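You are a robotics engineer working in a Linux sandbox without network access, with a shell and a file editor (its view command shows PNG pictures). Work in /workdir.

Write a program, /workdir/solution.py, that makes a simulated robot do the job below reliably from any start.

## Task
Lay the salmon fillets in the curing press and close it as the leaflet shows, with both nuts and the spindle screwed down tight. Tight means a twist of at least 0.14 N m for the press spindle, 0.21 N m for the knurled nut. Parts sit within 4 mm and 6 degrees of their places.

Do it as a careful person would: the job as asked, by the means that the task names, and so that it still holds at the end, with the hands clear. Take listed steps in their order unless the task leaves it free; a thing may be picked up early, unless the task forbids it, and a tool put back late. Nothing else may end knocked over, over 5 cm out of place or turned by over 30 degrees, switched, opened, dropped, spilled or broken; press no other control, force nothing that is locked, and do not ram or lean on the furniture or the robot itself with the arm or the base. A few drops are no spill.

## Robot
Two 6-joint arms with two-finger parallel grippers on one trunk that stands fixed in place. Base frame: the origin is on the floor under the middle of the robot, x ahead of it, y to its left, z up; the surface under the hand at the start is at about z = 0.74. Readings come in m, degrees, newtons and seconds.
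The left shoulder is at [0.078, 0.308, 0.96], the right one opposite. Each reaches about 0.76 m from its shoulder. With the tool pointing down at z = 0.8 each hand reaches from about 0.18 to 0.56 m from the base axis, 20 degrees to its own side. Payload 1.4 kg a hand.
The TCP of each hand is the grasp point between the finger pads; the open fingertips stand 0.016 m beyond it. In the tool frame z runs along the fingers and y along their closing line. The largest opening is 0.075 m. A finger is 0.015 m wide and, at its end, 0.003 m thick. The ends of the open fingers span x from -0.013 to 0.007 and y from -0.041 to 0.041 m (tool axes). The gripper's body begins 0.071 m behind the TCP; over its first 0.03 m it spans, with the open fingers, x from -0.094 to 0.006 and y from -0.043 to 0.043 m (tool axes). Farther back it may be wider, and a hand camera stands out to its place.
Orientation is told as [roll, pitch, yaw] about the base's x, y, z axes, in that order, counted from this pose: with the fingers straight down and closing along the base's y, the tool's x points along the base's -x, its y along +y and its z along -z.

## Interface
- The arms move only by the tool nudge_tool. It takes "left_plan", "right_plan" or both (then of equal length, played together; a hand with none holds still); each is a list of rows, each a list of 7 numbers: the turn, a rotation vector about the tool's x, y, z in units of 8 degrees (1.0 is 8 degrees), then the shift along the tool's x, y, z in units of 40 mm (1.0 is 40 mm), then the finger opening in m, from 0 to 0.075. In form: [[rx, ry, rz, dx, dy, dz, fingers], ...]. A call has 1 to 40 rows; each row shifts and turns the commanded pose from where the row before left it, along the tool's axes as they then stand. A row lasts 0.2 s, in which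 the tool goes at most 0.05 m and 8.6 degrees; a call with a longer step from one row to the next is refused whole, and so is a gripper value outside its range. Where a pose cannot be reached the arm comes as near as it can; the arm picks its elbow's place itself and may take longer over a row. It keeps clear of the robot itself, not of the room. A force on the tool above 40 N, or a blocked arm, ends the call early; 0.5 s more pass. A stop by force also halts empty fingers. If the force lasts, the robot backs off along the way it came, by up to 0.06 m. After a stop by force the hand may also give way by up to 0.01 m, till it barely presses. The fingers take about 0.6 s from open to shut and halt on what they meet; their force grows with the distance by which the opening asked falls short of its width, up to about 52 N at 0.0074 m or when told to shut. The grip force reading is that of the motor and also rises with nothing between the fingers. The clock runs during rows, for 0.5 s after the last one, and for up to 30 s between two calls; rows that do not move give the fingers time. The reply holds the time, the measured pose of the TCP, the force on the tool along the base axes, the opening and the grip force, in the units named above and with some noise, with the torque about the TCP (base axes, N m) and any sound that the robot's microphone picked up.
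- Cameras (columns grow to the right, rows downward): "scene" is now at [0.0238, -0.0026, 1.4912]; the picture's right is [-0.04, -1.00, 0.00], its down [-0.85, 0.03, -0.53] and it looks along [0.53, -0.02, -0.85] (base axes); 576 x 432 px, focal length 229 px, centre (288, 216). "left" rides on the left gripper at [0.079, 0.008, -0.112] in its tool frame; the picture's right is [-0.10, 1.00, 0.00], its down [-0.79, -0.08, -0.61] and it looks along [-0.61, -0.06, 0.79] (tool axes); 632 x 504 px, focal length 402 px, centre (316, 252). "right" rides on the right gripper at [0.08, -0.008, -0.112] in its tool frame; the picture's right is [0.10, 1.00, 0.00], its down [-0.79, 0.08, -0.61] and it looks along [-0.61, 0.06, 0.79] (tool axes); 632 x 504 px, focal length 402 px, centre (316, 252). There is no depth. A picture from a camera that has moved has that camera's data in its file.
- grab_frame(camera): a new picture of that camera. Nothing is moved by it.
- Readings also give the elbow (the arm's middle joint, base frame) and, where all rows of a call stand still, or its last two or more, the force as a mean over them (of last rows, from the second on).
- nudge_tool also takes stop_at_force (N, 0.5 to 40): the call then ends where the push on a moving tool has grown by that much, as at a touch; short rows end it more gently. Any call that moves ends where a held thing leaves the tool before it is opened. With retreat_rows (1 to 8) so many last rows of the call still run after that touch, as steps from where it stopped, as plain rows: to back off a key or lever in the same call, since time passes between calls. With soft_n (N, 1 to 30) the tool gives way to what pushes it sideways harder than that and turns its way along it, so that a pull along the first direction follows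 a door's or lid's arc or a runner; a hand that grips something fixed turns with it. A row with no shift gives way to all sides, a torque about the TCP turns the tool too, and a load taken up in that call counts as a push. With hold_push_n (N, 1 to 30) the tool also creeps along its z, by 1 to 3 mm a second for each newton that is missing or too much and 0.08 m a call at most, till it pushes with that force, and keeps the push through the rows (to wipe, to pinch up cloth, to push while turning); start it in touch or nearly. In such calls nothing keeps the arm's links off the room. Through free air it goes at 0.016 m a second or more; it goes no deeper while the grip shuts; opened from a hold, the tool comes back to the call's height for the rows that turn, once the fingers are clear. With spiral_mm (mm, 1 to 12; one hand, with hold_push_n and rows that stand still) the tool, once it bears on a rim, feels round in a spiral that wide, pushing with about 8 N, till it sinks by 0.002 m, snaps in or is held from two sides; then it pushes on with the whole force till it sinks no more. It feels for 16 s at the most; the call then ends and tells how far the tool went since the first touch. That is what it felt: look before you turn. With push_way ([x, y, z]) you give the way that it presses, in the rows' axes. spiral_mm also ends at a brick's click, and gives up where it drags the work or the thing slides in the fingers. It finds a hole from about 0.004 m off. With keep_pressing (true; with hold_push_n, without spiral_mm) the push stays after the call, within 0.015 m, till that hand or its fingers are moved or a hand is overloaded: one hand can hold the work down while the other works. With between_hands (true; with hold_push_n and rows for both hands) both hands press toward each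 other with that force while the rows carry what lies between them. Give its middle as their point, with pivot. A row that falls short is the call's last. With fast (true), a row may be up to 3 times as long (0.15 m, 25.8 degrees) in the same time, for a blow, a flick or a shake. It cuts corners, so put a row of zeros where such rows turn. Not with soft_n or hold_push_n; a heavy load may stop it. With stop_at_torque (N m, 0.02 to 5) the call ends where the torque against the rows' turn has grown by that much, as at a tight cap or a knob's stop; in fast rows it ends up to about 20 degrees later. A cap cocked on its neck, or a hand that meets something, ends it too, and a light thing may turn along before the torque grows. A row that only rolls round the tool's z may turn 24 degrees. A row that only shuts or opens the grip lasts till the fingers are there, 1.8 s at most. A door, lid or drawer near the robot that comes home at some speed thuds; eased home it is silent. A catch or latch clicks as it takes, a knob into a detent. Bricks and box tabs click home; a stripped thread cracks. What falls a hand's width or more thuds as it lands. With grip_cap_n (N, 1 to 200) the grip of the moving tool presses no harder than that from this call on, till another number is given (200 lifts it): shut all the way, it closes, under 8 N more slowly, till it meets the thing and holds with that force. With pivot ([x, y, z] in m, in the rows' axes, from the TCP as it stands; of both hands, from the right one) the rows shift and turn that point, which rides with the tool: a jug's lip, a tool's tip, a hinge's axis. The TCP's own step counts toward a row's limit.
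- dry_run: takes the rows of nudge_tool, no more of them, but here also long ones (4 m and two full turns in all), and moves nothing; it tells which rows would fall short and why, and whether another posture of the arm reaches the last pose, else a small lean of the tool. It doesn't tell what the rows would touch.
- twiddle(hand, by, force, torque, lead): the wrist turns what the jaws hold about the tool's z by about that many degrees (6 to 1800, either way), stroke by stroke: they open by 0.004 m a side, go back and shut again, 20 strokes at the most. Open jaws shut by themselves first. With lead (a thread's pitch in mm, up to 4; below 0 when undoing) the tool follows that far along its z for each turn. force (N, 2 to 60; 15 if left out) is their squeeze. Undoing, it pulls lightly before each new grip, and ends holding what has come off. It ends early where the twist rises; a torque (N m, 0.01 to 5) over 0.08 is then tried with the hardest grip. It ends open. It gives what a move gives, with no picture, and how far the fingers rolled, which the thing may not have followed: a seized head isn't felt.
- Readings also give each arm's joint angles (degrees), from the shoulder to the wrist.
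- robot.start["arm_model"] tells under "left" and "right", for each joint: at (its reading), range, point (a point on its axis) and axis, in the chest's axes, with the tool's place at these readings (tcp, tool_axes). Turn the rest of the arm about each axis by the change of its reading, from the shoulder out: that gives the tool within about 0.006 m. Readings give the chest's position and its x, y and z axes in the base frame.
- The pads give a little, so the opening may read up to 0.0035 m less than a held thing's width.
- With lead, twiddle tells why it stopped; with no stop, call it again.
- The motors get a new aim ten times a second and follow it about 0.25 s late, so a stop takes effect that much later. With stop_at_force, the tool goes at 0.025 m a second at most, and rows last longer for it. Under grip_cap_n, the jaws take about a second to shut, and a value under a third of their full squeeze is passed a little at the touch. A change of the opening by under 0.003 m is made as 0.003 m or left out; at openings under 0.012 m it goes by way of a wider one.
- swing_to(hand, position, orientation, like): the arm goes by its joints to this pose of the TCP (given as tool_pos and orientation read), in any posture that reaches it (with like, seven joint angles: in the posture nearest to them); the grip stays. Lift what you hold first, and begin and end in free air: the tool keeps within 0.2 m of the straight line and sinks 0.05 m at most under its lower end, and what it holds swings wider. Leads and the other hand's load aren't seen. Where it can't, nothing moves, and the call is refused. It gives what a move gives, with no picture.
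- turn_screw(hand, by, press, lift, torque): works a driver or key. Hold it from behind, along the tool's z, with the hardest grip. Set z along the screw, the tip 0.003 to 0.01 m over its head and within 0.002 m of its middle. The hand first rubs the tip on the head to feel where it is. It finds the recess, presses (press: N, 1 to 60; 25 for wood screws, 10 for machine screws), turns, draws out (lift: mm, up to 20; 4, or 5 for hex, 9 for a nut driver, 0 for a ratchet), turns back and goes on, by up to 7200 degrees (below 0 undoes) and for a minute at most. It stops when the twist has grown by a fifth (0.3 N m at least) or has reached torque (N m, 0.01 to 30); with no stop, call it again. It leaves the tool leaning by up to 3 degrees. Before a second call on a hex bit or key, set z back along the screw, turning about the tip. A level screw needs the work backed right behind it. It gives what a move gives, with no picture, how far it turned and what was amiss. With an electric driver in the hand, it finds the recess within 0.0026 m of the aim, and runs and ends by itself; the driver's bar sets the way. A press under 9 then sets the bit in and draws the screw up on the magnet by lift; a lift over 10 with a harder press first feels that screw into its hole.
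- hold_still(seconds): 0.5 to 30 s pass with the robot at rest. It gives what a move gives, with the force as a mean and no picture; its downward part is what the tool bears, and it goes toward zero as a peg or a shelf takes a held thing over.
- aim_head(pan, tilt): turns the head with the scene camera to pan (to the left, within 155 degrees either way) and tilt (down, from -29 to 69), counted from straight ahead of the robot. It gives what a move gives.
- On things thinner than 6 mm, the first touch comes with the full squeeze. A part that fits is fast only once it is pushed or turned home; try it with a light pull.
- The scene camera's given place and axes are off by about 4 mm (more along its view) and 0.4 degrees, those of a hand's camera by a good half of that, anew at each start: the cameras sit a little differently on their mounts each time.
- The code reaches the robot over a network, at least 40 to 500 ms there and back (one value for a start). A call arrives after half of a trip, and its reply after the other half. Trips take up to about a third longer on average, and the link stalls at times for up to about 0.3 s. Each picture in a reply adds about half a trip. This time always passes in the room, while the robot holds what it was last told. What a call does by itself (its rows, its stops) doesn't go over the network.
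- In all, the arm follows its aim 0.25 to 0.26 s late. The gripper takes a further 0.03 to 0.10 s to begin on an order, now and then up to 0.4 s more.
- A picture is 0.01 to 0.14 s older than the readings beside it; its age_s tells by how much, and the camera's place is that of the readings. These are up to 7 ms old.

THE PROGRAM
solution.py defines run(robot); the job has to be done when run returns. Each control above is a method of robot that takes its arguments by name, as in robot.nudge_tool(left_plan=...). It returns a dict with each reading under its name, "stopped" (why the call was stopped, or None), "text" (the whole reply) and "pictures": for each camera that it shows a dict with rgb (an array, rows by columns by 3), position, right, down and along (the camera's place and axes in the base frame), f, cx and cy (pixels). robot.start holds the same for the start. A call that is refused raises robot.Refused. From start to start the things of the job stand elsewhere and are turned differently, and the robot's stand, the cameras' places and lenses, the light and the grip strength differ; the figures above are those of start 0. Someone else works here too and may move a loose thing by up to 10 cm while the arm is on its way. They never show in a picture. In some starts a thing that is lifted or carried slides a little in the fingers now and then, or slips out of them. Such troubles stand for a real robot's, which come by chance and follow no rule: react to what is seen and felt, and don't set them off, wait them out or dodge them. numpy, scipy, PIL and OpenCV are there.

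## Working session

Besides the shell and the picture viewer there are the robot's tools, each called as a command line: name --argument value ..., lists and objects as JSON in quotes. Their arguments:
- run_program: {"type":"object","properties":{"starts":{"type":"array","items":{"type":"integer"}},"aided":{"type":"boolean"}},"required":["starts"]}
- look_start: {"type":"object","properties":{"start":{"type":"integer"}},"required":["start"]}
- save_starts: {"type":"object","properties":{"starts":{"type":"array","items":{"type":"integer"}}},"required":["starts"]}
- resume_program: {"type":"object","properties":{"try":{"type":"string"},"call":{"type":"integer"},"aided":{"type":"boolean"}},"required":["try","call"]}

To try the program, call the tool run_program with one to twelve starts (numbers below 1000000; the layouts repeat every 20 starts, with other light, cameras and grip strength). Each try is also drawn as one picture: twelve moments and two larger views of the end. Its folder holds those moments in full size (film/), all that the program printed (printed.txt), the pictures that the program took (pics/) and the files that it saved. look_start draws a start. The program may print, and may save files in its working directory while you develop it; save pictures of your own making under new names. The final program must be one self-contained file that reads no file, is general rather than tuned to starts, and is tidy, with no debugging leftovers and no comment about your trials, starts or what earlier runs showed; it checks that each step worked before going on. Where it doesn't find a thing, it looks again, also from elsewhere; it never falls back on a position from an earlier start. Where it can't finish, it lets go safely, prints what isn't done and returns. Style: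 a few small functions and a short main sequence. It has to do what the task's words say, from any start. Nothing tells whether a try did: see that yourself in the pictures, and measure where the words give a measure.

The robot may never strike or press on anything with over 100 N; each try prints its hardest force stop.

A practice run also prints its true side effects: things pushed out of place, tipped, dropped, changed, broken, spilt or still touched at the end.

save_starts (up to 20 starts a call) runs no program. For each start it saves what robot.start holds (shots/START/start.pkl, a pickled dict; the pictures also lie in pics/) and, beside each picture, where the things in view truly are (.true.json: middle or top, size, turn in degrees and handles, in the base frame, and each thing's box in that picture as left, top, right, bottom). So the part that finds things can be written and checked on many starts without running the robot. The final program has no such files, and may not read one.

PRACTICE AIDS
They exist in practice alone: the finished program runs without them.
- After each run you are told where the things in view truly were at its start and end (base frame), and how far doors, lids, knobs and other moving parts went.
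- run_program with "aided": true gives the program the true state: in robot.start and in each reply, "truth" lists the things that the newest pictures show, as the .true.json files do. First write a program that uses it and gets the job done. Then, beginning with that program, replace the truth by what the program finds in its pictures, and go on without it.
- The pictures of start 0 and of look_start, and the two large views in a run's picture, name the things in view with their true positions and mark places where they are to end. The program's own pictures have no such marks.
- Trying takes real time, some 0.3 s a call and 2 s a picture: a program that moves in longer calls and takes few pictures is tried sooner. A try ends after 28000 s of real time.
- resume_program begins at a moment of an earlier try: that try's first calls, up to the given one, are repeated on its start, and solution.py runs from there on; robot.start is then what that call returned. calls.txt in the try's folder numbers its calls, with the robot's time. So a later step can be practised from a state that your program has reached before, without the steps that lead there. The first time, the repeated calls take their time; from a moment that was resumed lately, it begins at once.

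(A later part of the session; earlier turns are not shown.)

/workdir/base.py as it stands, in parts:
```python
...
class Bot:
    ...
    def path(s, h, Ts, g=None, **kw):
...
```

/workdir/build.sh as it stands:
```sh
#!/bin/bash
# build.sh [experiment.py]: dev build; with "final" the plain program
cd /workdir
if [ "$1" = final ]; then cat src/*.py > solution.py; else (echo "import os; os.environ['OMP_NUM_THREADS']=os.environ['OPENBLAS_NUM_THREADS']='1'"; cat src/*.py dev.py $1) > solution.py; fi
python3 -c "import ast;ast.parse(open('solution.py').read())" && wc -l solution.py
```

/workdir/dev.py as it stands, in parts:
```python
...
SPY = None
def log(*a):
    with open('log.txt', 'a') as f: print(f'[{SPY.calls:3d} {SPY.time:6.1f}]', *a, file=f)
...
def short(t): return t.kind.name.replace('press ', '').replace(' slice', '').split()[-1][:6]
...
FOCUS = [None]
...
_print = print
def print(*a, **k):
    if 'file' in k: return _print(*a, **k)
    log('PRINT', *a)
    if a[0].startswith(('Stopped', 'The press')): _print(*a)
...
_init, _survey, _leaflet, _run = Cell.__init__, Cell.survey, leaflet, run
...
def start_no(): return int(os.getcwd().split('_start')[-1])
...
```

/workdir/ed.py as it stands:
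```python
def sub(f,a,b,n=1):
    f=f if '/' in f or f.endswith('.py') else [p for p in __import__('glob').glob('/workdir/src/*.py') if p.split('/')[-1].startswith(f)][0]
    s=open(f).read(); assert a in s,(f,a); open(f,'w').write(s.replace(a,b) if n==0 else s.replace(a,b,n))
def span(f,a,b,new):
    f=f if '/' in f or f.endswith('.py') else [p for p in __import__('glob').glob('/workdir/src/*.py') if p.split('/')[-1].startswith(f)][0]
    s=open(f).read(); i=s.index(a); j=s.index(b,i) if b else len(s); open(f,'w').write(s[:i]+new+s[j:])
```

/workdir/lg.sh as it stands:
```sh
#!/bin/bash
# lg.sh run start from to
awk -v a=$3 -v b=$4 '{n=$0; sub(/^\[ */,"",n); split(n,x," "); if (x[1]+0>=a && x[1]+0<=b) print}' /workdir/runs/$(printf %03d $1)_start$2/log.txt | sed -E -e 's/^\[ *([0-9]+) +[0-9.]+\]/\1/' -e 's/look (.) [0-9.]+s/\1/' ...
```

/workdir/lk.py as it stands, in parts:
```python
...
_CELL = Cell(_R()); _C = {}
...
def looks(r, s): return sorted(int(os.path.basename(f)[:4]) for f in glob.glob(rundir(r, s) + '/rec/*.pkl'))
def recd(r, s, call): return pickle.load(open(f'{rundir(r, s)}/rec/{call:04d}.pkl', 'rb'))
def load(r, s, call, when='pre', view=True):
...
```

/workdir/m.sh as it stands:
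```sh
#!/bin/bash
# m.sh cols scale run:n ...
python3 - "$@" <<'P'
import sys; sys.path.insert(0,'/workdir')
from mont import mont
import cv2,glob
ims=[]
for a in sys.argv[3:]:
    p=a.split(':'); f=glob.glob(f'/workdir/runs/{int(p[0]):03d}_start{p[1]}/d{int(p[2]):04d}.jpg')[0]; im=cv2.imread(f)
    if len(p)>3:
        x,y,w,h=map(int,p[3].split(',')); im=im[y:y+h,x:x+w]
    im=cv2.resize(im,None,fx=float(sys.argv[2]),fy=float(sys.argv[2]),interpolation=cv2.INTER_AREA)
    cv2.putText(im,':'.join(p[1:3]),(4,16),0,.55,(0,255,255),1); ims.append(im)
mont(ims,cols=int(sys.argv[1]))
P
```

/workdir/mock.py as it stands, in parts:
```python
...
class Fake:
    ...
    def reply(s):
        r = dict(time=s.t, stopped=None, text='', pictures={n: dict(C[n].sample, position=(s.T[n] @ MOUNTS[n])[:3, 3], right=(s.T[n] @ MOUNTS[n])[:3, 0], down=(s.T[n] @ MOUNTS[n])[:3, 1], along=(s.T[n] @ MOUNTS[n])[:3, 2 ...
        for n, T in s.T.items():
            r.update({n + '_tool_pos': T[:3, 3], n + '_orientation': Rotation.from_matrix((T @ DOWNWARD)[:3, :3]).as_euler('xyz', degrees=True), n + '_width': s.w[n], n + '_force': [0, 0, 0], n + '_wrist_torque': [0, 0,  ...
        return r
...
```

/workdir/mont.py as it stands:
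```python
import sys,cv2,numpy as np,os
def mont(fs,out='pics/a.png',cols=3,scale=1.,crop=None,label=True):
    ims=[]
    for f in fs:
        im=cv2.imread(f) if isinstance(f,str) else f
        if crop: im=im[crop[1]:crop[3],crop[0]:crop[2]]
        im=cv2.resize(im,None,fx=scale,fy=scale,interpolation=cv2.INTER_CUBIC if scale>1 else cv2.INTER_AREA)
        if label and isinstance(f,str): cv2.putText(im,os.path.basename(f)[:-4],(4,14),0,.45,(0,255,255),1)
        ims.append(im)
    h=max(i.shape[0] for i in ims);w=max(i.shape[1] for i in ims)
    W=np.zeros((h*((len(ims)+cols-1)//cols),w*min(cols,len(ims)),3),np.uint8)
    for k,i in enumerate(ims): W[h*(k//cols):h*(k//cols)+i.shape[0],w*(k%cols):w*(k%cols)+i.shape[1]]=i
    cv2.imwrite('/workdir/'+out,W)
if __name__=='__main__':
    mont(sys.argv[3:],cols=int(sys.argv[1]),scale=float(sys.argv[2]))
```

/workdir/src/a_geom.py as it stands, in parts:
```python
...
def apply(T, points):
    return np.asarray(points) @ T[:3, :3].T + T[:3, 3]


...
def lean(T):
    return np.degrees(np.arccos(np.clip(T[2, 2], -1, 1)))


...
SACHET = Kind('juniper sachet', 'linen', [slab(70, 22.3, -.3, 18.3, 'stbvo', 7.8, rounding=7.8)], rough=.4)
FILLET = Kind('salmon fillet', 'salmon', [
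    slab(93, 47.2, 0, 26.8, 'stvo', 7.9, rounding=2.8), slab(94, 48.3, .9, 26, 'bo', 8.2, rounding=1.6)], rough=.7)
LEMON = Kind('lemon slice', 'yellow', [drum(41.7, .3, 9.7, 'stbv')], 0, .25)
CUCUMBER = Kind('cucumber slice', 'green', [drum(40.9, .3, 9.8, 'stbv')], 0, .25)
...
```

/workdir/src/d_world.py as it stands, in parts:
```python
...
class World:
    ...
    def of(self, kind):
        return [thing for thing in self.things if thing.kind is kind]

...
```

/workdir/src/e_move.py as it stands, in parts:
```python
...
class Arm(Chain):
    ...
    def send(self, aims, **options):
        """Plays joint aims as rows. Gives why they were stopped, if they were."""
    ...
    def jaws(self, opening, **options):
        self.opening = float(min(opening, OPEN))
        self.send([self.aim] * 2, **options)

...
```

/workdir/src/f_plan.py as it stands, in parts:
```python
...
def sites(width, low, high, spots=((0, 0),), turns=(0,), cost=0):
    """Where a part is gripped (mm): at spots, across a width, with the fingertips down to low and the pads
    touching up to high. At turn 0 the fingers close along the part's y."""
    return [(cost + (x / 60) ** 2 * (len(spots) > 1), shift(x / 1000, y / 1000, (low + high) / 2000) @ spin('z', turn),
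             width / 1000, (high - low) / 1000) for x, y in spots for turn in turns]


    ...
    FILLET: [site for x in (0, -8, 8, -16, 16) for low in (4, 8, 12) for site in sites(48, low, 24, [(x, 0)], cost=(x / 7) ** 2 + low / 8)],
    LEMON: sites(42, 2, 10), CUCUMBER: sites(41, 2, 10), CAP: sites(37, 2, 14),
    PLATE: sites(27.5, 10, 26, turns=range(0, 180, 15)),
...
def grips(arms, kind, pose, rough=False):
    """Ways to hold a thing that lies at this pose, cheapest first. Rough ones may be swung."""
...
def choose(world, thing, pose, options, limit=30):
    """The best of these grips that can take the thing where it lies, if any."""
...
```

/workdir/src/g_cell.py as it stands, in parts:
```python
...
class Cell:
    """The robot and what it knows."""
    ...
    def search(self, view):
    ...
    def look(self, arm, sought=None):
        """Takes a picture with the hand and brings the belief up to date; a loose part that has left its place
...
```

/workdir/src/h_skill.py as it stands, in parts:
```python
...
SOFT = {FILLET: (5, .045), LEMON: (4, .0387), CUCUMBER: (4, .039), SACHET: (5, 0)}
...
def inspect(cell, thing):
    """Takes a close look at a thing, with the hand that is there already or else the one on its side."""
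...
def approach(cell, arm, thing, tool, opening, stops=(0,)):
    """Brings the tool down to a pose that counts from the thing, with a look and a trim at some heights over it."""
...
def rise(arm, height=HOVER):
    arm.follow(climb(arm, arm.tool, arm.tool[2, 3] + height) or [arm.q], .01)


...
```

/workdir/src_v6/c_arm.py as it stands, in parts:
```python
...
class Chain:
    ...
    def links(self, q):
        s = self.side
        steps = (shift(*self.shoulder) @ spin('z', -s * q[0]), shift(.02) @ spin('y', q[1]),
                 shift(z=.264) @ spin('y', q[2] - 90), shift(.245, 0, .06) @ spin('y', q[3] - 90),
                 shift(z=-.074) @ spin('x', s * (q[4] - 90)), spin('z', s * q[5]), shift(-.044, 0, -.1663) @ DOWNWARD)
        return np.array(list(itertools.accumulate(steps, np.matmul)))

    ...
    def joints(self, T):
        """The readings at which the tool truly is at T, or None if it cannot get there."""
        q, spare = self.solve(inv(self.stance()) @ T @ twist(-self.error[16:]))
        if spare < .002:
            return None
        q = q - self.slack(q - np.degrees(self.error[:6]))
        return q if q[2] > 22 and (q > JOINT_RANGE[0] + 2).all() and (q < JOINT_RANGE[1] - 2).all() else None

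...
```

```bash
cd /workdir && cat > t48.py <<'E'
from lk import *
import re,glob
cell=_CELL if 0 else __import__('lk')._CELL
A={a.name:a for a in cell.arms}; good=[];bad=[]
for f in glob.glob('runs/027_*/dry.pkl'):
    for name,qs,t in pickle.load(open(f,'rb')):
        m=re.search(r'row (\d+): the arm would meet',t)
        first=re.search(r'short: row (\d+)',t)
        if 'in reach' in t: good+=[(name,q) for q in qs[10::2]]
        elif m and first: k=int(first[1]); bad.append((name,qs[k])); good+=[(name,q) for q in qs[10:k]]
        else: print(t[:150])
bad+=[('right',np.array([8,-21,141.5,44,72,6.])),('right',np.array([-23,6.6,149,5,81,-3.]))]
pickle.dump((good,bad),open('body.pkl','wb'))
print(len(good),len(bad))
for n,q in bad[::2]:
    L=A[n].links(q); s=A[n].side
    print(n[0],q.round(0),'tcp',(L[6][:3,3]*1000*[1,s,1]).round(0),'cam',(apply(L[6],[.08,0,-.112])*1000*[1,s,1]).round(0),'wrist',(L[4][:3,3]*1000*[1,s,1]).round(0))
E
python3 t48.py
```

```text
16303 67
l [ 40. -11. 137.  58. 106.  11.] tcp [195. 238. 892.] cam [ 112.  248. 1001.] wrist [ 213.  172. 1050.]
l [-45. -10. 134.  71.  51. -23.] tcp [209. 320. 938.] cam [ 102.  348. 1021.] wrist [ 195.  436. 1064.]
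l [-22. -19. 139.  55.  85.  15.] tcp [211. 333. 895.] cam [ 135.  291. 1001.] wrist [ 230.  367. 1062.]
l [ 52.  17. 143.   3. 111.   1.] tcp [271. 127. 773.] cam [172. 186. 848.] wrist [221.  95. 934.]
l [ 63.  45. 138. -65. 125.  29.] tcp [324. -48. 758.] cam [196.  -7. 729.] wrist [204.  17. 862.]
l [-38.  17. 144.  40.  52. -95.] tcp [223. 339. 783.] cam [159. 456. 817.] wrist [223. 426. 932.]
l [ 50.  21. 138.  -7. 117.  47.] tcp [316.  65. 776.] cam [184.  63. 815.] wrist [247.  73. 934.]
r [ 43.  10. 139.  55. 134.  95.] tcp [232. 254. 833.] cam [151. 145. 853.] wrist [216. 153. 972.]
l [ 49.  17. 141.  52. 131.  77.] tcp [200. 259. 817.] cam [101. 171. 855.] wrist [198. 144. 945.]
l [-52.  28. 127.  31.  37. -21.] tcp [307. 415. 815.] cam [180. 426. 868.] wrist [242. 533. 922.]
l [ 26.  13. 142.  37.  90. -31.] tcp [202. 256. 793.] cam [183. 312. 917.] wrist [259. 204. 947.]
l [ 27.  -2. 144.  45.  88. -43.] tcp [204. 255. 834.] cam [190. 326. 951.] wrist [239. 209. 996.]
r [ 26.  -4. 137.  58.  71. -73.] tcp [203. 214. 863.] cam [244. 315. 948.] wrist [ 247.  207. 1029.]
r [-18.  19. 142.  31. 125.  43.] tcp [194. 418. 782.] cam [185. 300. 853.] wrist [275. 370. 926.]
l [ 44.  14. 140.  45. 119. -75.] tcp [263. 266. 839.] cam [290. 259. 973.] wrist [218. 146. 953.]
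l [ -20.    9.  151.   20.  147. -101.] tcp [201. 526. 881.] cam [ 232.  484. 1009.] wrist [250. 371. 937.]
l [-15.  44. 141.  37.  32.  68.] tcp [239. 179. 816.] cam [283. 249. 926.] wrist [243. 349. 844.]
r [  3. -15. 148.  51. 104.  63.] tcp [194. 295. 849.] cam [158. 200. 942.] wrist [ 226.  290. 1018.]
r [ 15.  12. 152.  11.  95.  -4.] tcp [237. 273. 758.] cam [149. 291. 863.] wrist [260. 248. 927.]
l [ 48.   7. 147.  62. 118. -95.] tcp [212. 304. 862.] cam [283. 253. 968.] wrist [173. 173. 967.]
l [ 27.  14. 138.  46.  94.  87.] tcp [202. 194. 797.] cam [187. 102. 899.] wrist [265. 197. 957.]
l [-38. -29. 140.  76.  57.  86.] tcp [228. 270. 971.] cam [ 241.  273. 1108.] wrist [ 164.  381. 1084.]
l [ 34.  29. 134.  46. 106.  -5.] tcp [191. 272. 791.] cam [165. 261. 925.] wrist [259. 166. 908.]
r [ 49.  12. 137.  66. 127.  29.] tcp [188. 281. 881.] cam [101. 232. 975.] wrist [200. 140. 978.]
r [-24.  26. 122.  68.  97. -96.] tcp [197. 430. 830.] cam [243. 522. 920.] wrist [307. 410. 961.]
r [ 52.   6. 147.  49. 131. -49.] tcp [240. 286. 877.] cam [ 216.  272. 1012.] wrist [174. 153. 964.]
r [-57. -10. 140.  70.  50.   4.] tcp [204. 318. 938.] cam [ 121.  317. 1048.] wrist [ 157.  447. 1042.]
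l [  38.  -29.  147.   63.  109. -100.] tcp [230. 289. 913.] cam [ 266.  307. 1045.] wrist [ 166.  216. 1056.]
r [-27.  43. 134.  64.  66. 107.] tcp [195. 248. 798.] cam [320. 285. 843.] wrist [246. 393. 875.]
l [ 64.  23. 133.  78. 121. -72.] tcp [218. 255. 901.] cam [268. 173. 999.] wrist [157. 105. 960.]
l [-11. -42. 151.  55.  85.  50.] tcp [198. 275. 896.] cam [128. 211. 995.] wrist [ 173.  321. 1060.]
r [  60.   20.  151.   -9.  111. -113.] tcp [289.  94. 778.] cam [308. 118. 912.] wrist [174.  99. 906.]
r [-56.  18. 146.  -5.  37.   9.] tcp [312. 430. 821.] cam [188. 391. 864.] wrist [202. 511. 925.]
r [-23.   7. 149.   5.  81.  -3.] tcp [294. 373. 784.] cam [182. 350. 861.] wrist [272. 390. 954.]
```

```bash
cd /workdir && cat > t49.py <<'E'
from lk import *
import lk
A={a.name:a for a in lk._CELL.arms}; good,bad=pickle.load(open('body.pkl','rb'))
def pts(n,q):
    L=A[n].links(q); P=np.vstack([apply(L[6],[[0,.04,0],[0,-.04,0],[.08,0,-.112],[-.094,0,-.08],[-.044,0,-.1]]),L[4][:3,3][None]]); return P*[1,A[n].side,1]
G=np.array([pts(*x) for x in good]);B=np.array([pts(*x) for x in bad])
r=lambda P:np.hypot(P[...,0]-.06,P[...,1]-.3)
print('bad minx',np.sort(B[:,:,0].min(1)*1000).round(0)[-25:])
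for lim in (.16,.18,.2,.21,.22):
    m=B[:,:,0].min(1)>lim; print(lim,'bad left',m.sum(),'good lost',(G[:,:,0].min(1)<lim).mean().round(3))
for b,(n,q) in zip(B,bad):
    if b[:,0].min()>.183: print(q.round(0),(b[:,0]*1000).round(0),(r(b)*1000).round(0),(b[:,2]*1000).round(0))
# home and postures used in real runs
for a in A.values(): print('home',(pts(a.name,a.joints(a.home))*1000).round(0).tolist())
Q=[]
for f in glob.glob('runs/026_*/lag.txt'):
    for l in open(f):
        w=l.split(); Q.append(({'l':'left','r':'right'}[w[1]],np.array(w[14:20],float)))
P=np.array([pts(*x) for x in Q]); k=P[:,:,0].min(1)
low=np.array([(p[p[:,2]<1.05,0].min(initial=1)) for p in P])
print(len(P),[(l,(k<l).sum(),(low<l).sum()) for l in (.14,.16,.18,.19,.2,.21)])
E
python3 t49.py
```

```text
bad minx [169. 169. 170. 172. 174. 174. 175. 180. 180. 182. 182. 182. 184. 184. 187. 188. 189. 191. 196. 197. 198. 202. 203. 209. 217.]
0.16 bad left 38 good lost 0.102
0.18 bad left 16 good lost 0.191
0.2 bad left 4 good lost 0.308
0.21 bad left 1 good lost 0.371
0.22 bad left 0 good lost 0.434
[ 45.  23. 146.  45. 136. -32.] [267. 189. 196. 218. 209. 195.] [208. 132. 137. 185. 170. 189.] [859. 843. 979. 823. 874. 912.]
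[ 63.  45. 138. -65. 125.  29.] [338. 311. 196. 298. 260. 204.] [417. 460. 336. 395. 367. 317.] [750. 765. 729. 874. 836. 862.]
[ 50.  21. 138.  -7. 117.  47.] [314. 317. 184. 340. 288. 247.] [321. 377. 268. 360. 323. 295.] [774. 779. 815. 897. 882. 934.]
[-48.  33. 139.  35.  51.  62.] [302. 231. 271. 210. 225. 209.] [247. 172. 219. 205. 206. 224.] [793. 803. 932. 787. 836. 882.]
[ 44.  22. 147. -27.  40. -64.] [197. 265. 296. 208. 236. 252.] [323. 386. 302. 315. 300. 270.] [786. 809. 790. 914. 884. 918.]
[ 44.  14. 140.  45. 119. -75.] [297. 229. 290. 203. 227. 218.] [243. 170. 233. 201. 204. 220.] [831. 846. 973. 855. 898. 953.]
[ 48.  30. 144.  43. 146. -53.] [302. 231. 245. 210. 216. 191.] [242. 173. 193. 176. 180. 194.] [854. 860. 978. 809. 863. 893.]
[-45.  20. 133.  54.  63.  61.] [218. 292. 280. 217. 235. 232.] [160. 238. 225. 220. 218. 242.] [854. 838. 981. 856. 900. 953.]
[-15.  44. 141.  37.  32.  68.] [202. 276. 283. 214. 235. 243.] [188. 247. 228. 154. 175. 190.] [832. 801. 926. 769. 818. 844.]
[-29.  23. 142.  53.  53.  91.] [271. 217. 318. 187. 226. 235.] [214. 172. 258. 139. 172. 200.] [814. 864. 946. 846. 882. 923.]
[ 53.   6. 142.  27. 103. -69.] [297. 230. 277. 198. 218. 203.] [287. 208. 231. 265. 243. 236.] [828. 814. 943. 883. 911. 975.]
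[-46.  29. 136.  35.  76.  47.] [184. 263. 238. 218. 224. 228.] [139. 215. 183. 243. 221. 243.] [771. 764. 902. 801. 840. 900.]
[-56.  18. 146.  -5.  37.   9.] [329. 296. 188. 293. 254. 202.] [291. 279. 157. 328. 275. 255.] [852. 789. 864. 889. 888. 925.]
home [[190.0, 507.0, 1030.0], [250.0, 453.0, 1030.0], [154.0, 407.0, 1126.0], [273.0, 538.0, 1125.0], [237.0, 499.0, 1136.0], [230.0, 491.0, 1201.0]]
home [[250.0, 453.0, 1030.0], [190.0, 507.0, 1030.0], [154.0, 407.0, 1126.0], [273.0, 538.0, 1125.0], [237.0, 499.0, 1136.0], [230.0, 491.0, 1201.0]]
5521 [(0.14, np.int64(19), np.int64(0)), (0.16, np.int64(305), np.int64(2)), (0.18, np.int64(415), np.int64(27)), (0.19, np.int64(442), np.int64(217)), (0.2, np.int64(457), np.int64(420)), (0.21, np.int64(493), np.int64(481))]
```

```bash
cd /workdir && cat >> t49.py <<'E'
print('----')
def hit(P,R,Z1,X,Z2): return (((r(P)<R)&(P[...,2]<Z1))|((P[...,0]<X)&(P[...,2]<Z2))).any(-1)
res=[]
for R in np.arange(.14,.21,.01):
  for Z1 in (1.0,1.05,1.1,1.2):
    for X in (.18,.19,.2,.21):
      for Z2 in (.8,.85,.9,.95,1.):
        res.append(((~hit(B,R,Z1,X,Z2)).sum(),hit(P,R,Z1,X,Z2).sum(),hit(G,R,Z1,X,Z2).mean().round(3),round(R,2),Z1,X,Z2))
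for n in (0,1,2,3,5): print([tuple(map(float,x)) for x in sorted(x for x in res if x[0]==n)[:3]])
E
python3 t49.py | sed -n '/----/,$p'
```

```text
----
[(0.0, 88.0, 0.107, 0.16, 1.05, 0.21, 0.9), (0.0, 91.0, 0.148, 0.16, 1.0, 0.21, 1.0), (0.0, 91.0, 0.173, 0.16, 1.1, 0.21, 0.9)]
[(1.0, 60.0, 0.069, 0.14, 1.05, 0.21, 0.9), (1.0, 61.0, 0.108, 0.14, 1.1, 0.21, 0.9), (1.0, 67.0, 0.085, 0.15, 1.05, 0.21, 0.9)]
[(2.0, 57.0, 0.064, 0.15, 1.0, 0.21, 0.9), (2.0, 63.0, 0.121, 0.16, 1.0, 0.2, 1.0), (2.0, 69.0, 0.1, 0.16, 1.05, 0.2, 0.9)]
[(3.0, 54.0, 0.053, 0.14, 1.0, 0.21, 0.9), (3.0, 55.0, 0.07, 0.16, 1.0, 0.2, 0.9), (3.0, 61.0, 0.087, 0.16, 1.0, 0.2, 0.95)]
[(5.0, 38.0, 0.055, 0.15, 1.0, 0.2, 0.9), (5.0, 43.0, 0.066, 0.14, 1.0, 0.2, 0.95), (5.0, 44.0, 0.075, 0.15, 1.0, 0.2, 0.95)]
```

```bash
cd /workdir && cat > x12.py <<'E'

def _run(robot):
    cell = Cell(robot); _survey(cell)
    for thing in cell.world.of(LEMON) + cell.world.of(CUCUMBER) + cell.world.of(FILLET) + cell.world.of(SACHET):
        try:
            inspect(cell, thing)
            grip = choose(cell.world, thing, thing.pose, grips(cell.arms, thing.kind, thing.pose))
            if not grip: continue
            arm = grip.arm; FOCUS[0] = thing; approach(cell, arm, thing, grip.tool, grip.opening)
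            def jaw(w, **k):
                arm.jaws(w, **k); return f"{arm.width * 1000:.1f}/{SPY.reply[arm.name + '_grasp_force']:.1f}"
            w = {LEMON: .039, CUCUMBER: .0392, FILLET: .0453, SACHET: .021}[thing.kind]
            res = []
            for i in range(3):
                res.append(jaw(w + .0055, grip_cap_n=5) + '>' + jaw(w, grip_cap_n=200)); jaw(grip.opening)
            for i in range(3):
                res.append(jaw(w)); jaw(grip.opening)
            log('GRIP', short(thing), round(grip.opening * 1000), round(lean(thing.pose)), *res)
            cell.look(arm, thing); rise(arm)
        except Trouble as t: log('T', t)
E
./build.sh x12.py
```

```text
2078 solution.py
```

run_program --starts '[7,8,12,19]' --aided true

```text
start 7: the program ran to its end; ended at 308 s after 200 calls; force stops 0; side effects: cure cucumber0 broken; picture: runs/028_start7/film.png
truly, at the start (base frame, m): press base middle [0.462, 0.049, 0.822], turned -92.0 degrees; curing dish middle [0.358, 0.343, 0.758], turned 79.0 degrees; drain rack middle [0.512, 0.314, 0.769], turned -91.0 degrees; salmon fillet middle [0.359, -0.162, 0.761], turned -91.0 degrees; lemon slice middle [0.312, -0.434, 0.745], turned -110.0 degrees; cucumber slice middle [0.356, -0.365, 0.753], turned 101.0 degrees; salmon fillet middle [0.375, -0.295, 0.761], turned -94.0 degrees; lemon slice middle [0.473, -0.377, 0.745], turned 99.0 degrees; cucumber slice middle [0.427, -0.45, 0.745], turned 114.0 degrees; juniper sachet middle [0.338, 0.056, 0.749], turned 18.0 degrees; press plate middle [0.517, -0.221, 0.753], turned -93.0 degrees; thrust cap middle [0.653, -0.135, 0.748], turned 98.0 degrees; press beam middle [0.691, -0.015, 0.75], turned -158.0 degrees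; press spindle middle [0.668, -0.251, 0.756], turned -129.0 degrees; knurled nut middle [0.334, 0.138, 0.748], turned 96.0 degrees; knurled nut middle [0.333, -0.065, 0.748], turned -122.0 degrees
truly, at the end (base frame, m): press base middle [0.462, 0.049, 0.822], turned -92.0 degrees; curing dish middle [0.358, 0.343, 0.758], turned 79.0 degrees; drain rack middle [0.512, 0.314, 0.769], turned -91.0 degrees; salmon fillet middle [0.359, -0.162, 0.761], turned -91.0 degrees; lemon slice middle [0.312, -0.435, 0.745], turned -110.0 degrees; cucumber slice middle [0.356, -0.366, 0.753], turned 101.0 degrees; salmon fillet middle [0.375, -0.295, 0.761], turned -94.0 degrees; lemon slice middle [0.473, -0.377, 0.745], turned 99.0 degrees; cucumber slice middle [0.429, -0.448, 0.745], turned 112.0 degrees; juniper sachet middle [0.339, 0.056, 0.749], turned 17.0 degrees; press plate middle [0.517, -0.221, 0.753], turned -93.0 degrees; thrust cap middle [0.653, -0.135, 0.748], turned 98.0 degrees; press beam middle [0.691, -0.015, 0.75], turned -158.0 degrees; press spindle middle [0.668, -0.251, 0.756], turned -129.0 degrees; knurled nut middle [0.334, 0.138, 0.748], turned 96.0 degrees; knurled nut middle [0.333, -0.065, 0.748], turned -122.0 degrees

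start 8: the program ran to its end; ended at 310 s after 211 calls; force stops 0; side effects: none; picture: runs/028_start8/film.png
truly, at the start (base frame, m): press base middle [0.513, 0.095, 0.822], turned -87.0 degrees; curing dish middle [0.416, 0.36, 0.758], turned -93.0 degrees; drain rack middle [0.565, 0.36, 0.769], turned -94.0 degrees; salmon fillet middle [0.44, -0.097, 0.761], turned 101.0 degrees; cucumber slice middle [0.387, -0.395, 0.745], turned 90.0 degrees; salmon fillet middle [0.365, -0.228, 0.761], turned -32.0 degrees; lemon slice middle [0.472, -0.345, 0.751], turned 124.0 degrees; cucumber slice middle [0.745, -0.196, 0.745], turned 124.0 degrees; juniper sachet middle [0.368, 0.117, 0.749], turned -168.0 degrees; press plate middle [0.568, -0.152, 0.753], turned -91.0 degrees; press beam middle [0.653, 0.106, 0.75], turned -92.0 degrees; collar middle [0.447, 0.508, 0.744], turned 60.0 degrees; collar middle [0.662, 0.36, 0.744], turned -90.0 degrees; press spindle middle [0.675, -0.106, 0.756], turned 89.0 degrees; knurled nut middle [0.351, 0.213, 0.748], turned -81.0 degrees; knurled nut middle [0.391, -0.024, 0.748], turned -48.0 degrees
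truly, at the end (base frame, m): press base middle [0.513, 0.095, 0.822], turned -87.0 degrees; curing dish middle [0.416, 0.36, 0.758], turned -93.0 degrees; salmon fillet middle [0.44, -0.098, 0.761], turned 102.0 degrees; lemon slice middle [0.549, -0.3, 0.745], turned 12.0 degrees; cucumber slice middle [0.387, -0.396, 0.745], turned 91.0 degrees; salmon fillet middle [0.366, -0.228, 0.761], turned -32.0 degrees; lemon slice middle [0.473, -0.346, 0.751], turned 125.0 degrees; cucumber slice middle [0.752, -0.195, 0.745], turned 125.0 degrees; juniper sachet middle [0.369, 0.117, 0.749], turned -169.0 degrees; press plate middle [0.568, -0.152, 0.753], turned -91.0 degrees; thrust cap middle [0.747, -0.278, 0.748], turned 124.0 degrees; press beam middle [0.653, 0.106, 0.75], turned -92.0 degrees; press spindle middle [0.675, -0.106, 0.756], turned 89.0 degrees; knurled nut middle [0.351, 0.213, 0.748], turned -81.0 degrees; knurled nut middle [0.391, -0.024, 0.748], turned -48.0 degrees; fish board middle [0.422, -0.21, 0.744], turned -90.0 degrees

start 12: the program ran to its end; ended at 257 s after 160 calls; force stops 0; side effects: cure fillet0 on the floor; cure lemon0 broken; picture: runs/028_start12/film.png
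truly, at the start (base frame, m): press base middle [0.529, 0.063, 0.822], turned -91.0 degrees; curing dish middle [0.418, 0.323, 0.758], turned -101.0 degrees; drain rack middle [0.578, 0.36, 0.769], turned -90.0 degrees; salmon fillet middle [0.345, -0.155, 0.76], turned 11.0 degrees; lemon slice middle [0.463, -0.188, 0.753], turned 168.0 degrees; cucumber slice middle [0.77, -0.151, 0.745], turned 20.0 degrees; salmon fillet middle [0.401, -0.268, 0.761], turned 77.0 degrees; lemon slice middle [0.397, -0.384, 0.753], turned -47.0 degrees; cucumber slice middle [0.719, -0.228, 0.745], turned 108.0 degrees; juniper sachet middle [0.351, 0.039, 0.749], turned -1.0 degrees; press plate middle [0.561, -0.198, 0.753], turned -92.0 degrees; thrust cap middle [0.547, -0.321, 0.748], turned -64.0 degrees; press beam middle [0.657, 0.032, 0.75], turned -89.0 degrees; collar middle [0.635, 0.238, 0.744], turned -106.0 degrees; collar middle [0.664, 0.327, 0.744], turned -87.0 degrees; press spindle middle [0.543, -0.418, 0.756], turned 36.0 degrees
truly, at the end (base frame, m): press base middle [0.529, 0.063, 0.822], turned -91.0 degrees; drain rack middle [0.578, 0.36, 0.769], turned -90.0 degrees; salmon fillet middle [0.395, -0.38, 0.013], turned -108.0 degrees; lemon slice middle [0.461, -0.191, 0.753], turned 159.0 degrees; cucumber slice middle [0.77, -0.151, 0.745], turned 20.0 degrees; salmon fillet middle [0.395, -0.268, 0.761], turned 77.0 degrees; lemon slice middle [0.392, -0.385, 0.753], turned -46.0 degrees; cucumber slice middle [0.719, -0.228, 0.745], turned 108.0 degrees; juniper sachet middle [0.351, 0.039, 0.749], turned -2.0 degrees; press plate middle [0.561, -0.198, 0.753], turned -92.0 degrees; thrust cap middle [0.547, -0.321, 0.748], turned -64.0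 degrees; press beam middle [0.657, 0.032, 0.75], turned -89.0 degrees; press spindle middle [0.543, -0.418, 0.756], turned 36.0 degrees; knurled nut middle [0.415, 0.052, 0.748], turned -81.0 degrees; fish board middle [0.414, -0.282, 0.744], turned -87.0 degrees

start 19: the program ran to its end; ended at 263 s after 166 calls; force stops 0; side effects: cure fillet1 broken; picture: runs/028_start19/film.png
truly, at the start (base frame, m): press base middle [0.49, -0.014, 0.822], turned -89.0 degrees; curing dish middle [0.357, 0.286, 0.758], turned -88.0 degrees; drain rack middle [0.516, 0.307, 0.769], turned -91.0 degrees; salmon fillet middle [0.372, -0.215, 0.761], turned -93.0 degrees; lemon slice middle [0.3, -0.356, 0.75], turned -165.0 degrees; cucumber slice middle [0.313, -0.494, 0.745], turned -13.0 degrees; salmon fillet middle [0.407, -0.394, 0.761], turned -40.0 degrees; lemon slice middle [0.506, -0.455, 0.745], turned -46.0 degrees; cucumber slice middle [0.756, -0.367, 0.745], turned 90.0 degrees; juniper sachet middle [0.351, -0.083, 0.749], turned -2.0 degrees; press plate middle [0.522, -0.265, 0.753], turned -90.0 degrees; thrust cap middle [0.437, -0.496, 0.748], turned -69.0 degrees; press beam middle [0.602, -0.01, 0.75], turned -90.0 degrees; collar middle [0.612, 0.38, 0.744], turned 136.0 degrees; collar middle [0.317, 0.027, 0.744], turned -32.0 degrees; press spindle middle [0.611, -0.484, 0.756], turned -81.0 degrees
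truly, at the end (base frame, m): press base middle [0.49, -0.014, 0.822], turned -89.0 degrees; curing dish middle [0.357, 0.286, 0.758], turned -88.0 degrees; drain rack middle [0.516, 0.307, 0.769], turned -91.0 degrees; salmon fillet middle [0.372, -0.217, 0.761], turned -93.0 degrees; cucumber slice middle [0.313, -0.495, 0.745], turned -13.0 degrees; cucumber slice middle [0.756, -0.367, 0.745], turned 90.0 degrees; juniper sachet middle [0.352, -0.083, 0.749], turned -1.0 degrees; press beam middle [0.602, -0.01, 0.75], turned -90.0 degrees; collar middle [0.612, 0.38, 0.744], turned 136.0 degrees; collar middle [0.317, 0.027, 0.744], turned -32.0 degrees; knurled nut middle [0.376, 0.08, 0.748], turned -99.0 degrees; knurled nut middle [0.692, -0.125, 0.748], turned -8.0 degrees; fish board middle [0.372, -0.31, 0.744], turned -90.0 degrees; lemon peel tube middle [0.437, 0.67, 0.807], turned -90.0 degrees; cardamom tube middle [0.437, 0.725, 0.807], turned -90.0 degrees; pink pepper tube middle [0.497, 0.67, 0.807], turned -90.0 degrees
```

```bash
cd /workdir && for s in 7 8 12 19; do echo == $s; grep -a -E "GRIP| T |!|Error" runs/028_start$s/log.txt | cut -c1-170; done
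```

```text
== 7
[ 52   97.9]    ! nudge_tool stopped in row 2 (right hand): the held thing left the tool; the commanded pose is now the measured one
[ 53   99.2] GRIP lemon 55 0 43.0/0.1>39.8/4.4 45.8/0.0>39.6/5.1 44.6/0.2>39.5/5.8 39.5/4.9 39.3/7.1 39.1/7.6
[ 76  131.2] GRIP lemon 55 0 45.0/0.2>39.9/4.7 44.9/0.0>39.8/5.5 44.9/0.1>39.8/5.9 39.8/5.5 39.8/5.6 39.6/5.5
[ 92  153.9]    ! nudge_tool stopped in row 2 (right hand): the held thing left the tool; the commanded pose is now the measured one
[ 99  162.8] GRIP cucumb 54 0 43.7/0.0>39.8/6.4 44.7/0.0>39.8/6.3 44.5/0.1>39.6/0.1 39.6/0.0 39.6/0.0 39.6/0.0
[110  179.0]    ! nudge_tool stopped in row 2 (right hand): the held thing left the tool; the commanded pose is now the measured one
[123  197.0] GRIP cucumb 63 1 44.6/0.1>39.6/0.0 44.6/0.0>39.6/0.1 44.6/0.1>39.6/0.0 39.6/0.0 39.6/0.0 39.6/0.1
[147  229.6] GRIP fillet 61 1 51.7/0.1>45.8/9.1 50.8/0.1>46.1/7.4 52.1/0.1>46.1/6.5 46.3/5.7 46.3/6.4 46.3/6.4
[170  261.0] GRIP fillet 61 0 52.0/0.1>46.1/6.4 52.1/0.2>46.1/6.2 52.1/0.1>46.1/5.9 46.1/6.4 46.1/5.6 46.1/6.0
[198  305.4] GRIP sachet 35 0 26.0/0.2>21.8/5.5 25.0/0.1>21.8/5.2 25.9/0.0>21.8/5.7 21.8/5.9 21.8/5.8 21.8/5.3
== 8
[ 53   93.4] GRIP lemon 55 0 43.0/0.2>39.9/4.9 43.0/0.1>39.9/5.4 43.0/0.0>39.9/5.2 39.9/5.4 39.9/5.8 39.9/5.0
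[ 76  125.5] GRIP lemon 64 18 45.1/0.0>39.9/4.4 44.8/0.1>39.9/5.3 45.8/0.1>39.9/5.3 39.9/5.0 39.5/5.8 39.5/4.8
[101  157.2] GRIP cucumb 54 0 43.7/0.8>40.3/6.2 45.1/0.1>40.3/6.0 45.5/0.1>39.9/7.9 39.9/6.4 40.3/5.9 40.3/5.6
[122  187.8]    ! nudge_tool right hand out of reach, approached as far as the arm can: row 1 (row 1: the arm is stretched; short by 0.0 m and 3.0 degrees)
[131  199.3] GRIP cucumb 54 0 45.1/0.1>40.3/4.9 45.1/0.1>39.9/3.8 44.8/0.2>39.9/4.7 39.9/5.8 39.9/5.5 39.9/6.0
[149  224.6]    ! nudge_tool stopped in row 2 (right hand): the held thing left the tool; the commanded pose is now the measured one
[156  232.6] GRIP fillet 61 0 52.2/0.2>46.2/6.6 49.3/0.0>46.5/5.2 49.3/0.0>45.1/0.0 45.1/0.3 45.1/0.2 45.1/0.1
[182  267.9] GRIP fillet 61 1 51.1/0.1>46.2/6.1 49.3/0.1>45.8/7.1 51.8/0.1>46.2/6.5 46.2/6.0 46.2/5.9 46.2/5.3
[209  307.8] GRIP sachet 35 0 24.8/0.0>22.0/4.7 24.8/0.1>22.0/5.5 25.9/0.1>22.0/5.2 21.7/5.1 22.0/5.3 21.7/5.0
== 12
[ 52   92.5] GRIP lemon 55 0 45.0/0.1>39.9/4.7 46.0/0.0>39.9/5.0 46.0/0.0>39.9/5.2 39.9/4.8 39.9/4.9 39.9/4.9
[ 68  120.5]    ! nudge_tool heard: thud, thud
[ 70  123.5]    ! nudge_tool stopped in row 2 (right hand): the held thing left the tool; the commanded pose is now the measured one
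[ 77  131.8] GRIP lemon 55 0 48.5/3.6>39.9/6.8 44.8/0.2>40.1/6.3 45.2/0.3>39.0/0.1 39.0/0.0 39.0/0.0 39.0/0.0
[ 89  150.8]    ! nudge_tool stopped in row 2 (right hand): the held thing left the tool; the commanded pose is now the measured one
[102  167.7] GRIP cucumb 54 0 45.4/0.0>39.5/1.8 44.5/0.1>38.2/6.2 45.4/0.1>38.2/6.1 39.5/2.2 38.2/5.8 39.5/2.3
[108  179.8] T the salmon fillet is not where it was
[117  193.7]    ! nudge_tool stopped in row 2 (right hand): the held thing left the tool; the commanded pose is now the measured one
[130  210.8] GRIP fillet 70 2 50.5/0.2>43.7/39.1 52.1/0.0>45.8/3.5 51.7/0.1>44.8/7.3 45.6/3.9 44.8/7.7 45.4/3.6
[158  254.7] GRIP sachet 35 0 26.0/0.1>21.9/4.4 27.9/0.1>21.9/4.6 25.8/0.1>21.7/4.6 22.2/8.3 22.2/10.0 21.9/5.6
== 19
[ 37   76.0]    ! nudge_tool right hand out of reach, approached as far as the arm can: row 4 (row 4: the arm would meet the robot's body; short by 0.007 m and 0.0 degree
[ 37   76.0] T the right arm was stopped: a row fell short
[ 60  110.0] GRIP lemon 55 0 45.6/0.1>39.6/7.3 45.6/0.0>39.6/6.4 45.3/0.1>39.3/8.4 39.3/8.5 39.3/8.1 39.3/7.6
[ 83  142.0] GRIP cucumb 54 0 44.1/0.3>40.2/6.1 45.0/0.0>40.2/6.2 45.3/0.0>39.6/8.1 39.6/7.8 39.6/8.7 39.6/8.0
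[ 91  155.7] T the cucumber slice has moved
[105  178.1]    ! nudge_tool stopped in row 2 (right hand): the held thing left the tool; the commanded pose is now the measured one
[115  190.9] GRIP fillet 61 0 51.6/0.0>45.6/9.5 51.6/0.0>45.3/0.1 49.8/0.1>44.7/0.0 44.7/0.1 44.7/0.0 44.7/0.1
[140  225.9] GRIP fillet 61 1 51.9/0.1>45.9/6.5 51.9/0.0>46.2/5.7 52.2/0.0>46.2/5.4 46.2/5.5 46.2/5.9 46.2/5.6
[164  260.2] GRIP sachet 35 0 26.1/0.0>21.9/6.5 25.8/0.0>21.9/6.5 25.8/0.0>21.9/5.6 21.9/5.9 21.9/6.1 21.9/6.0
```

```bash
cd /workdir && ./lg.sh 28 12 52 70 | cut -c1-140; python3 - <<'E'
import sys; sys.path.insert(0,'/workdir')
from lk import *
for c in looks(28,12):
    if 45<c<80:
        R=recd(28,12,c); print(c,[(x['centre'],x['tilt']) for x in R['truth'] if x['name']=='salmon fillet'])
E
ls runs/028_start12/d00[4-6]*
```

```text
52 GRIP lemon 55 0 45.0/0.1>39.9/4.7 46.0/0.0>39.9/5.0 46.0/0.0>39.9/5.2 39.9/4.8 39.9/4.9 39.9/4.9
53 r w54.9 lemon 0.89 err[-1 1 1] tilt 1/0
54 view r lemon dist 0.22 az 170 el 66 2s
56 r w74.9 lemon 0.85 err[-0 0 0] tilt 1/0 | low: spindl0.4
58 r w54.9 lemon 0.86 err[-0 0 0] tilt 0/0
60 trim [-3.2 1.1 0.6]3.4 -> [0.3 1.3 1.2]1.5 2 calls
62 r w54.9 lemon 0.77 err[-0 0 0] tilt 0/0
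68 ! nudge_tool heard: thud, thud
70 ! nudge_tool stopped in row 2 (right hand): the held thing left the tool; the commanded pose is now the measured one
53 [([0.345, -0.155, 0.76], 16), ([0.401, -0.268, 0.761], 0)]
56 [([0.345, -0.155, 0.76], 16), ([0.401, -0.268, 0.761], 0)]
58 [([0.345, -0.155, 0.76], 16), ([0.401, -0.268, 0.761], 0)]
62 [([0.345, -0.155, 0.76], 16), ([0.401, -0.268, 0.761], 0)]
78 [([0.395, -0.38, 0.013], 180), ([0.395, -0.268, 0.761], 0)]
runs/028_start12/d0053.jpg
runs/028_start12/d0056.jpg
runs/028_start12/d0058.jpg
runs/028_start12/d0062.jpg
```

```bash
cd /workdir && grep -a -A1 -E "^6[3-9] " runs/028_start12/calls_full.txt | grep -a -o -E "^[0-9]+ nudge.*|right_(width|grasp_force|force|tool_pos): [^|]*" | paste -sd' ' | sed 's/ \([0-9]* nudge\)/\n\1/g; s/right_//g'; ./m.sh 3 0.3 28:12:56 28:12:62 28:12:78
```

```text
63 nudge_tool {'plan': 2, 'grip_cap_n': 5}  tool_pos: [0.4619, -0.1889, 0.7631]  force: [1.7, 1.1, 4.0]  width: 0.0485  grasp_force: 3.6 
64 nudge_tool {'plan': 2, 'grip_cap_n': 200}  tool_pos: [0.4628, -0.1889, 0.7631]  force: [-1.2, -1.4, 2.6]  width: 0.0399  grasp_force: 6.8 
65 nudge_tool {'plan': 2}  tool_pos: [0.4631, -0.1894, 0.7631]  force: [-1.9, -0.5, -0.3]  width: 0.0547  grasp_force: 0.1 
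66 nudge_tool {'plan': 2, 'grip_cap_n': 5}  tool_pos: [0.4622, -0.189, 0.7632]  force: [-2.3, -0.3, 0.9]  width: 0.0448  grasp_force: 0.2 
67 nudge_tool {'plan': 2, 'grip_cap_n': 200}  tool_pos: [0.4627, -0.1892, 0.7633]  force: [-0.2, 0.7, 3.0]  width: 0.0401  grasp_force: 6.3 
68 nudge_tool {'plan': 2}  tool_pos: [0.4632, -0.1897, 0.7632]  force: [-0.2, 0.4, 0.7]  width: 0.0551  grasp_force: 0.2 
69 nudge_tool {'plan': 2, 'grip_cap_n': 5}  tool_pos: [0.4622, -0.1891, 0.763]  force: [-2.1, -1.2, 0.1]  width: 0.0452  grasp_force: 0.3 
```

View /workdir/pics/a.png

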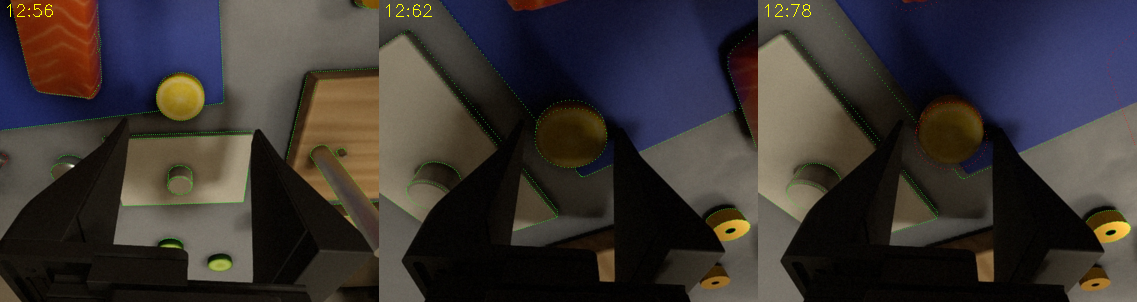

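```bash
cd /workdir && python3 - <<'E'
from ed import *
sub('f_', "LEMON: sites(42, 2, 10), CUCUMBER: sites(41, 2, 10)", "LEMON: sites(42, 3, 10), CUCUMBER: sites(41, 3, 10)")
E
cat > x12.py <<'E'

def _run(robot):
    cell = Cell(robot); _survey(cell); n = start_no()
    for thing in cell.world.of(LEMON) + cell.world.of(CUCUMBER) + cell.world.of(FILLET):
        for attempt in range(2):
          try:
            inspect(cell, thing)
            grip = choose(cell.world, thing, thing.pose, grips(cell.arms, thing.kind, thing.pose))
            if not grip: break
            arm = grip.arm; FOCUS[0] = thing; approach(cell, arm, thing, grip.tool, grip.opening)
            def jaw(w, **k):
                arm.opening = w; t0 = SPY.time; s = arm.send([arm.aim] * 2, **k)
                return (round(arm.width * 1000, 1), SPY.reply[arm.name + '_grasp_force'], bool(s), round(SPY.time - t0, 1))
            n += 1; mode = 'ABD'[n % 3]; cap, w = SOFT[thing.kind]
            cap, w = {'A': (cap, w), 'B': (cap, 0), 'D': (2, 0)}[mode]
            res = []
            for i in range(22):
                res.append(jaw(w, grip_cap_n=cap)); jaw(grip.width + .009)
            with open('grip.txt', 'a') as f: _print(repr((mode, short(thing), res)), file=f)
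            cell.look(arm, thing); rise(arm); break
          except Trouble as t: log('T', t)
E
./build.sh x12.py
```

```text
2079 solution.py
```

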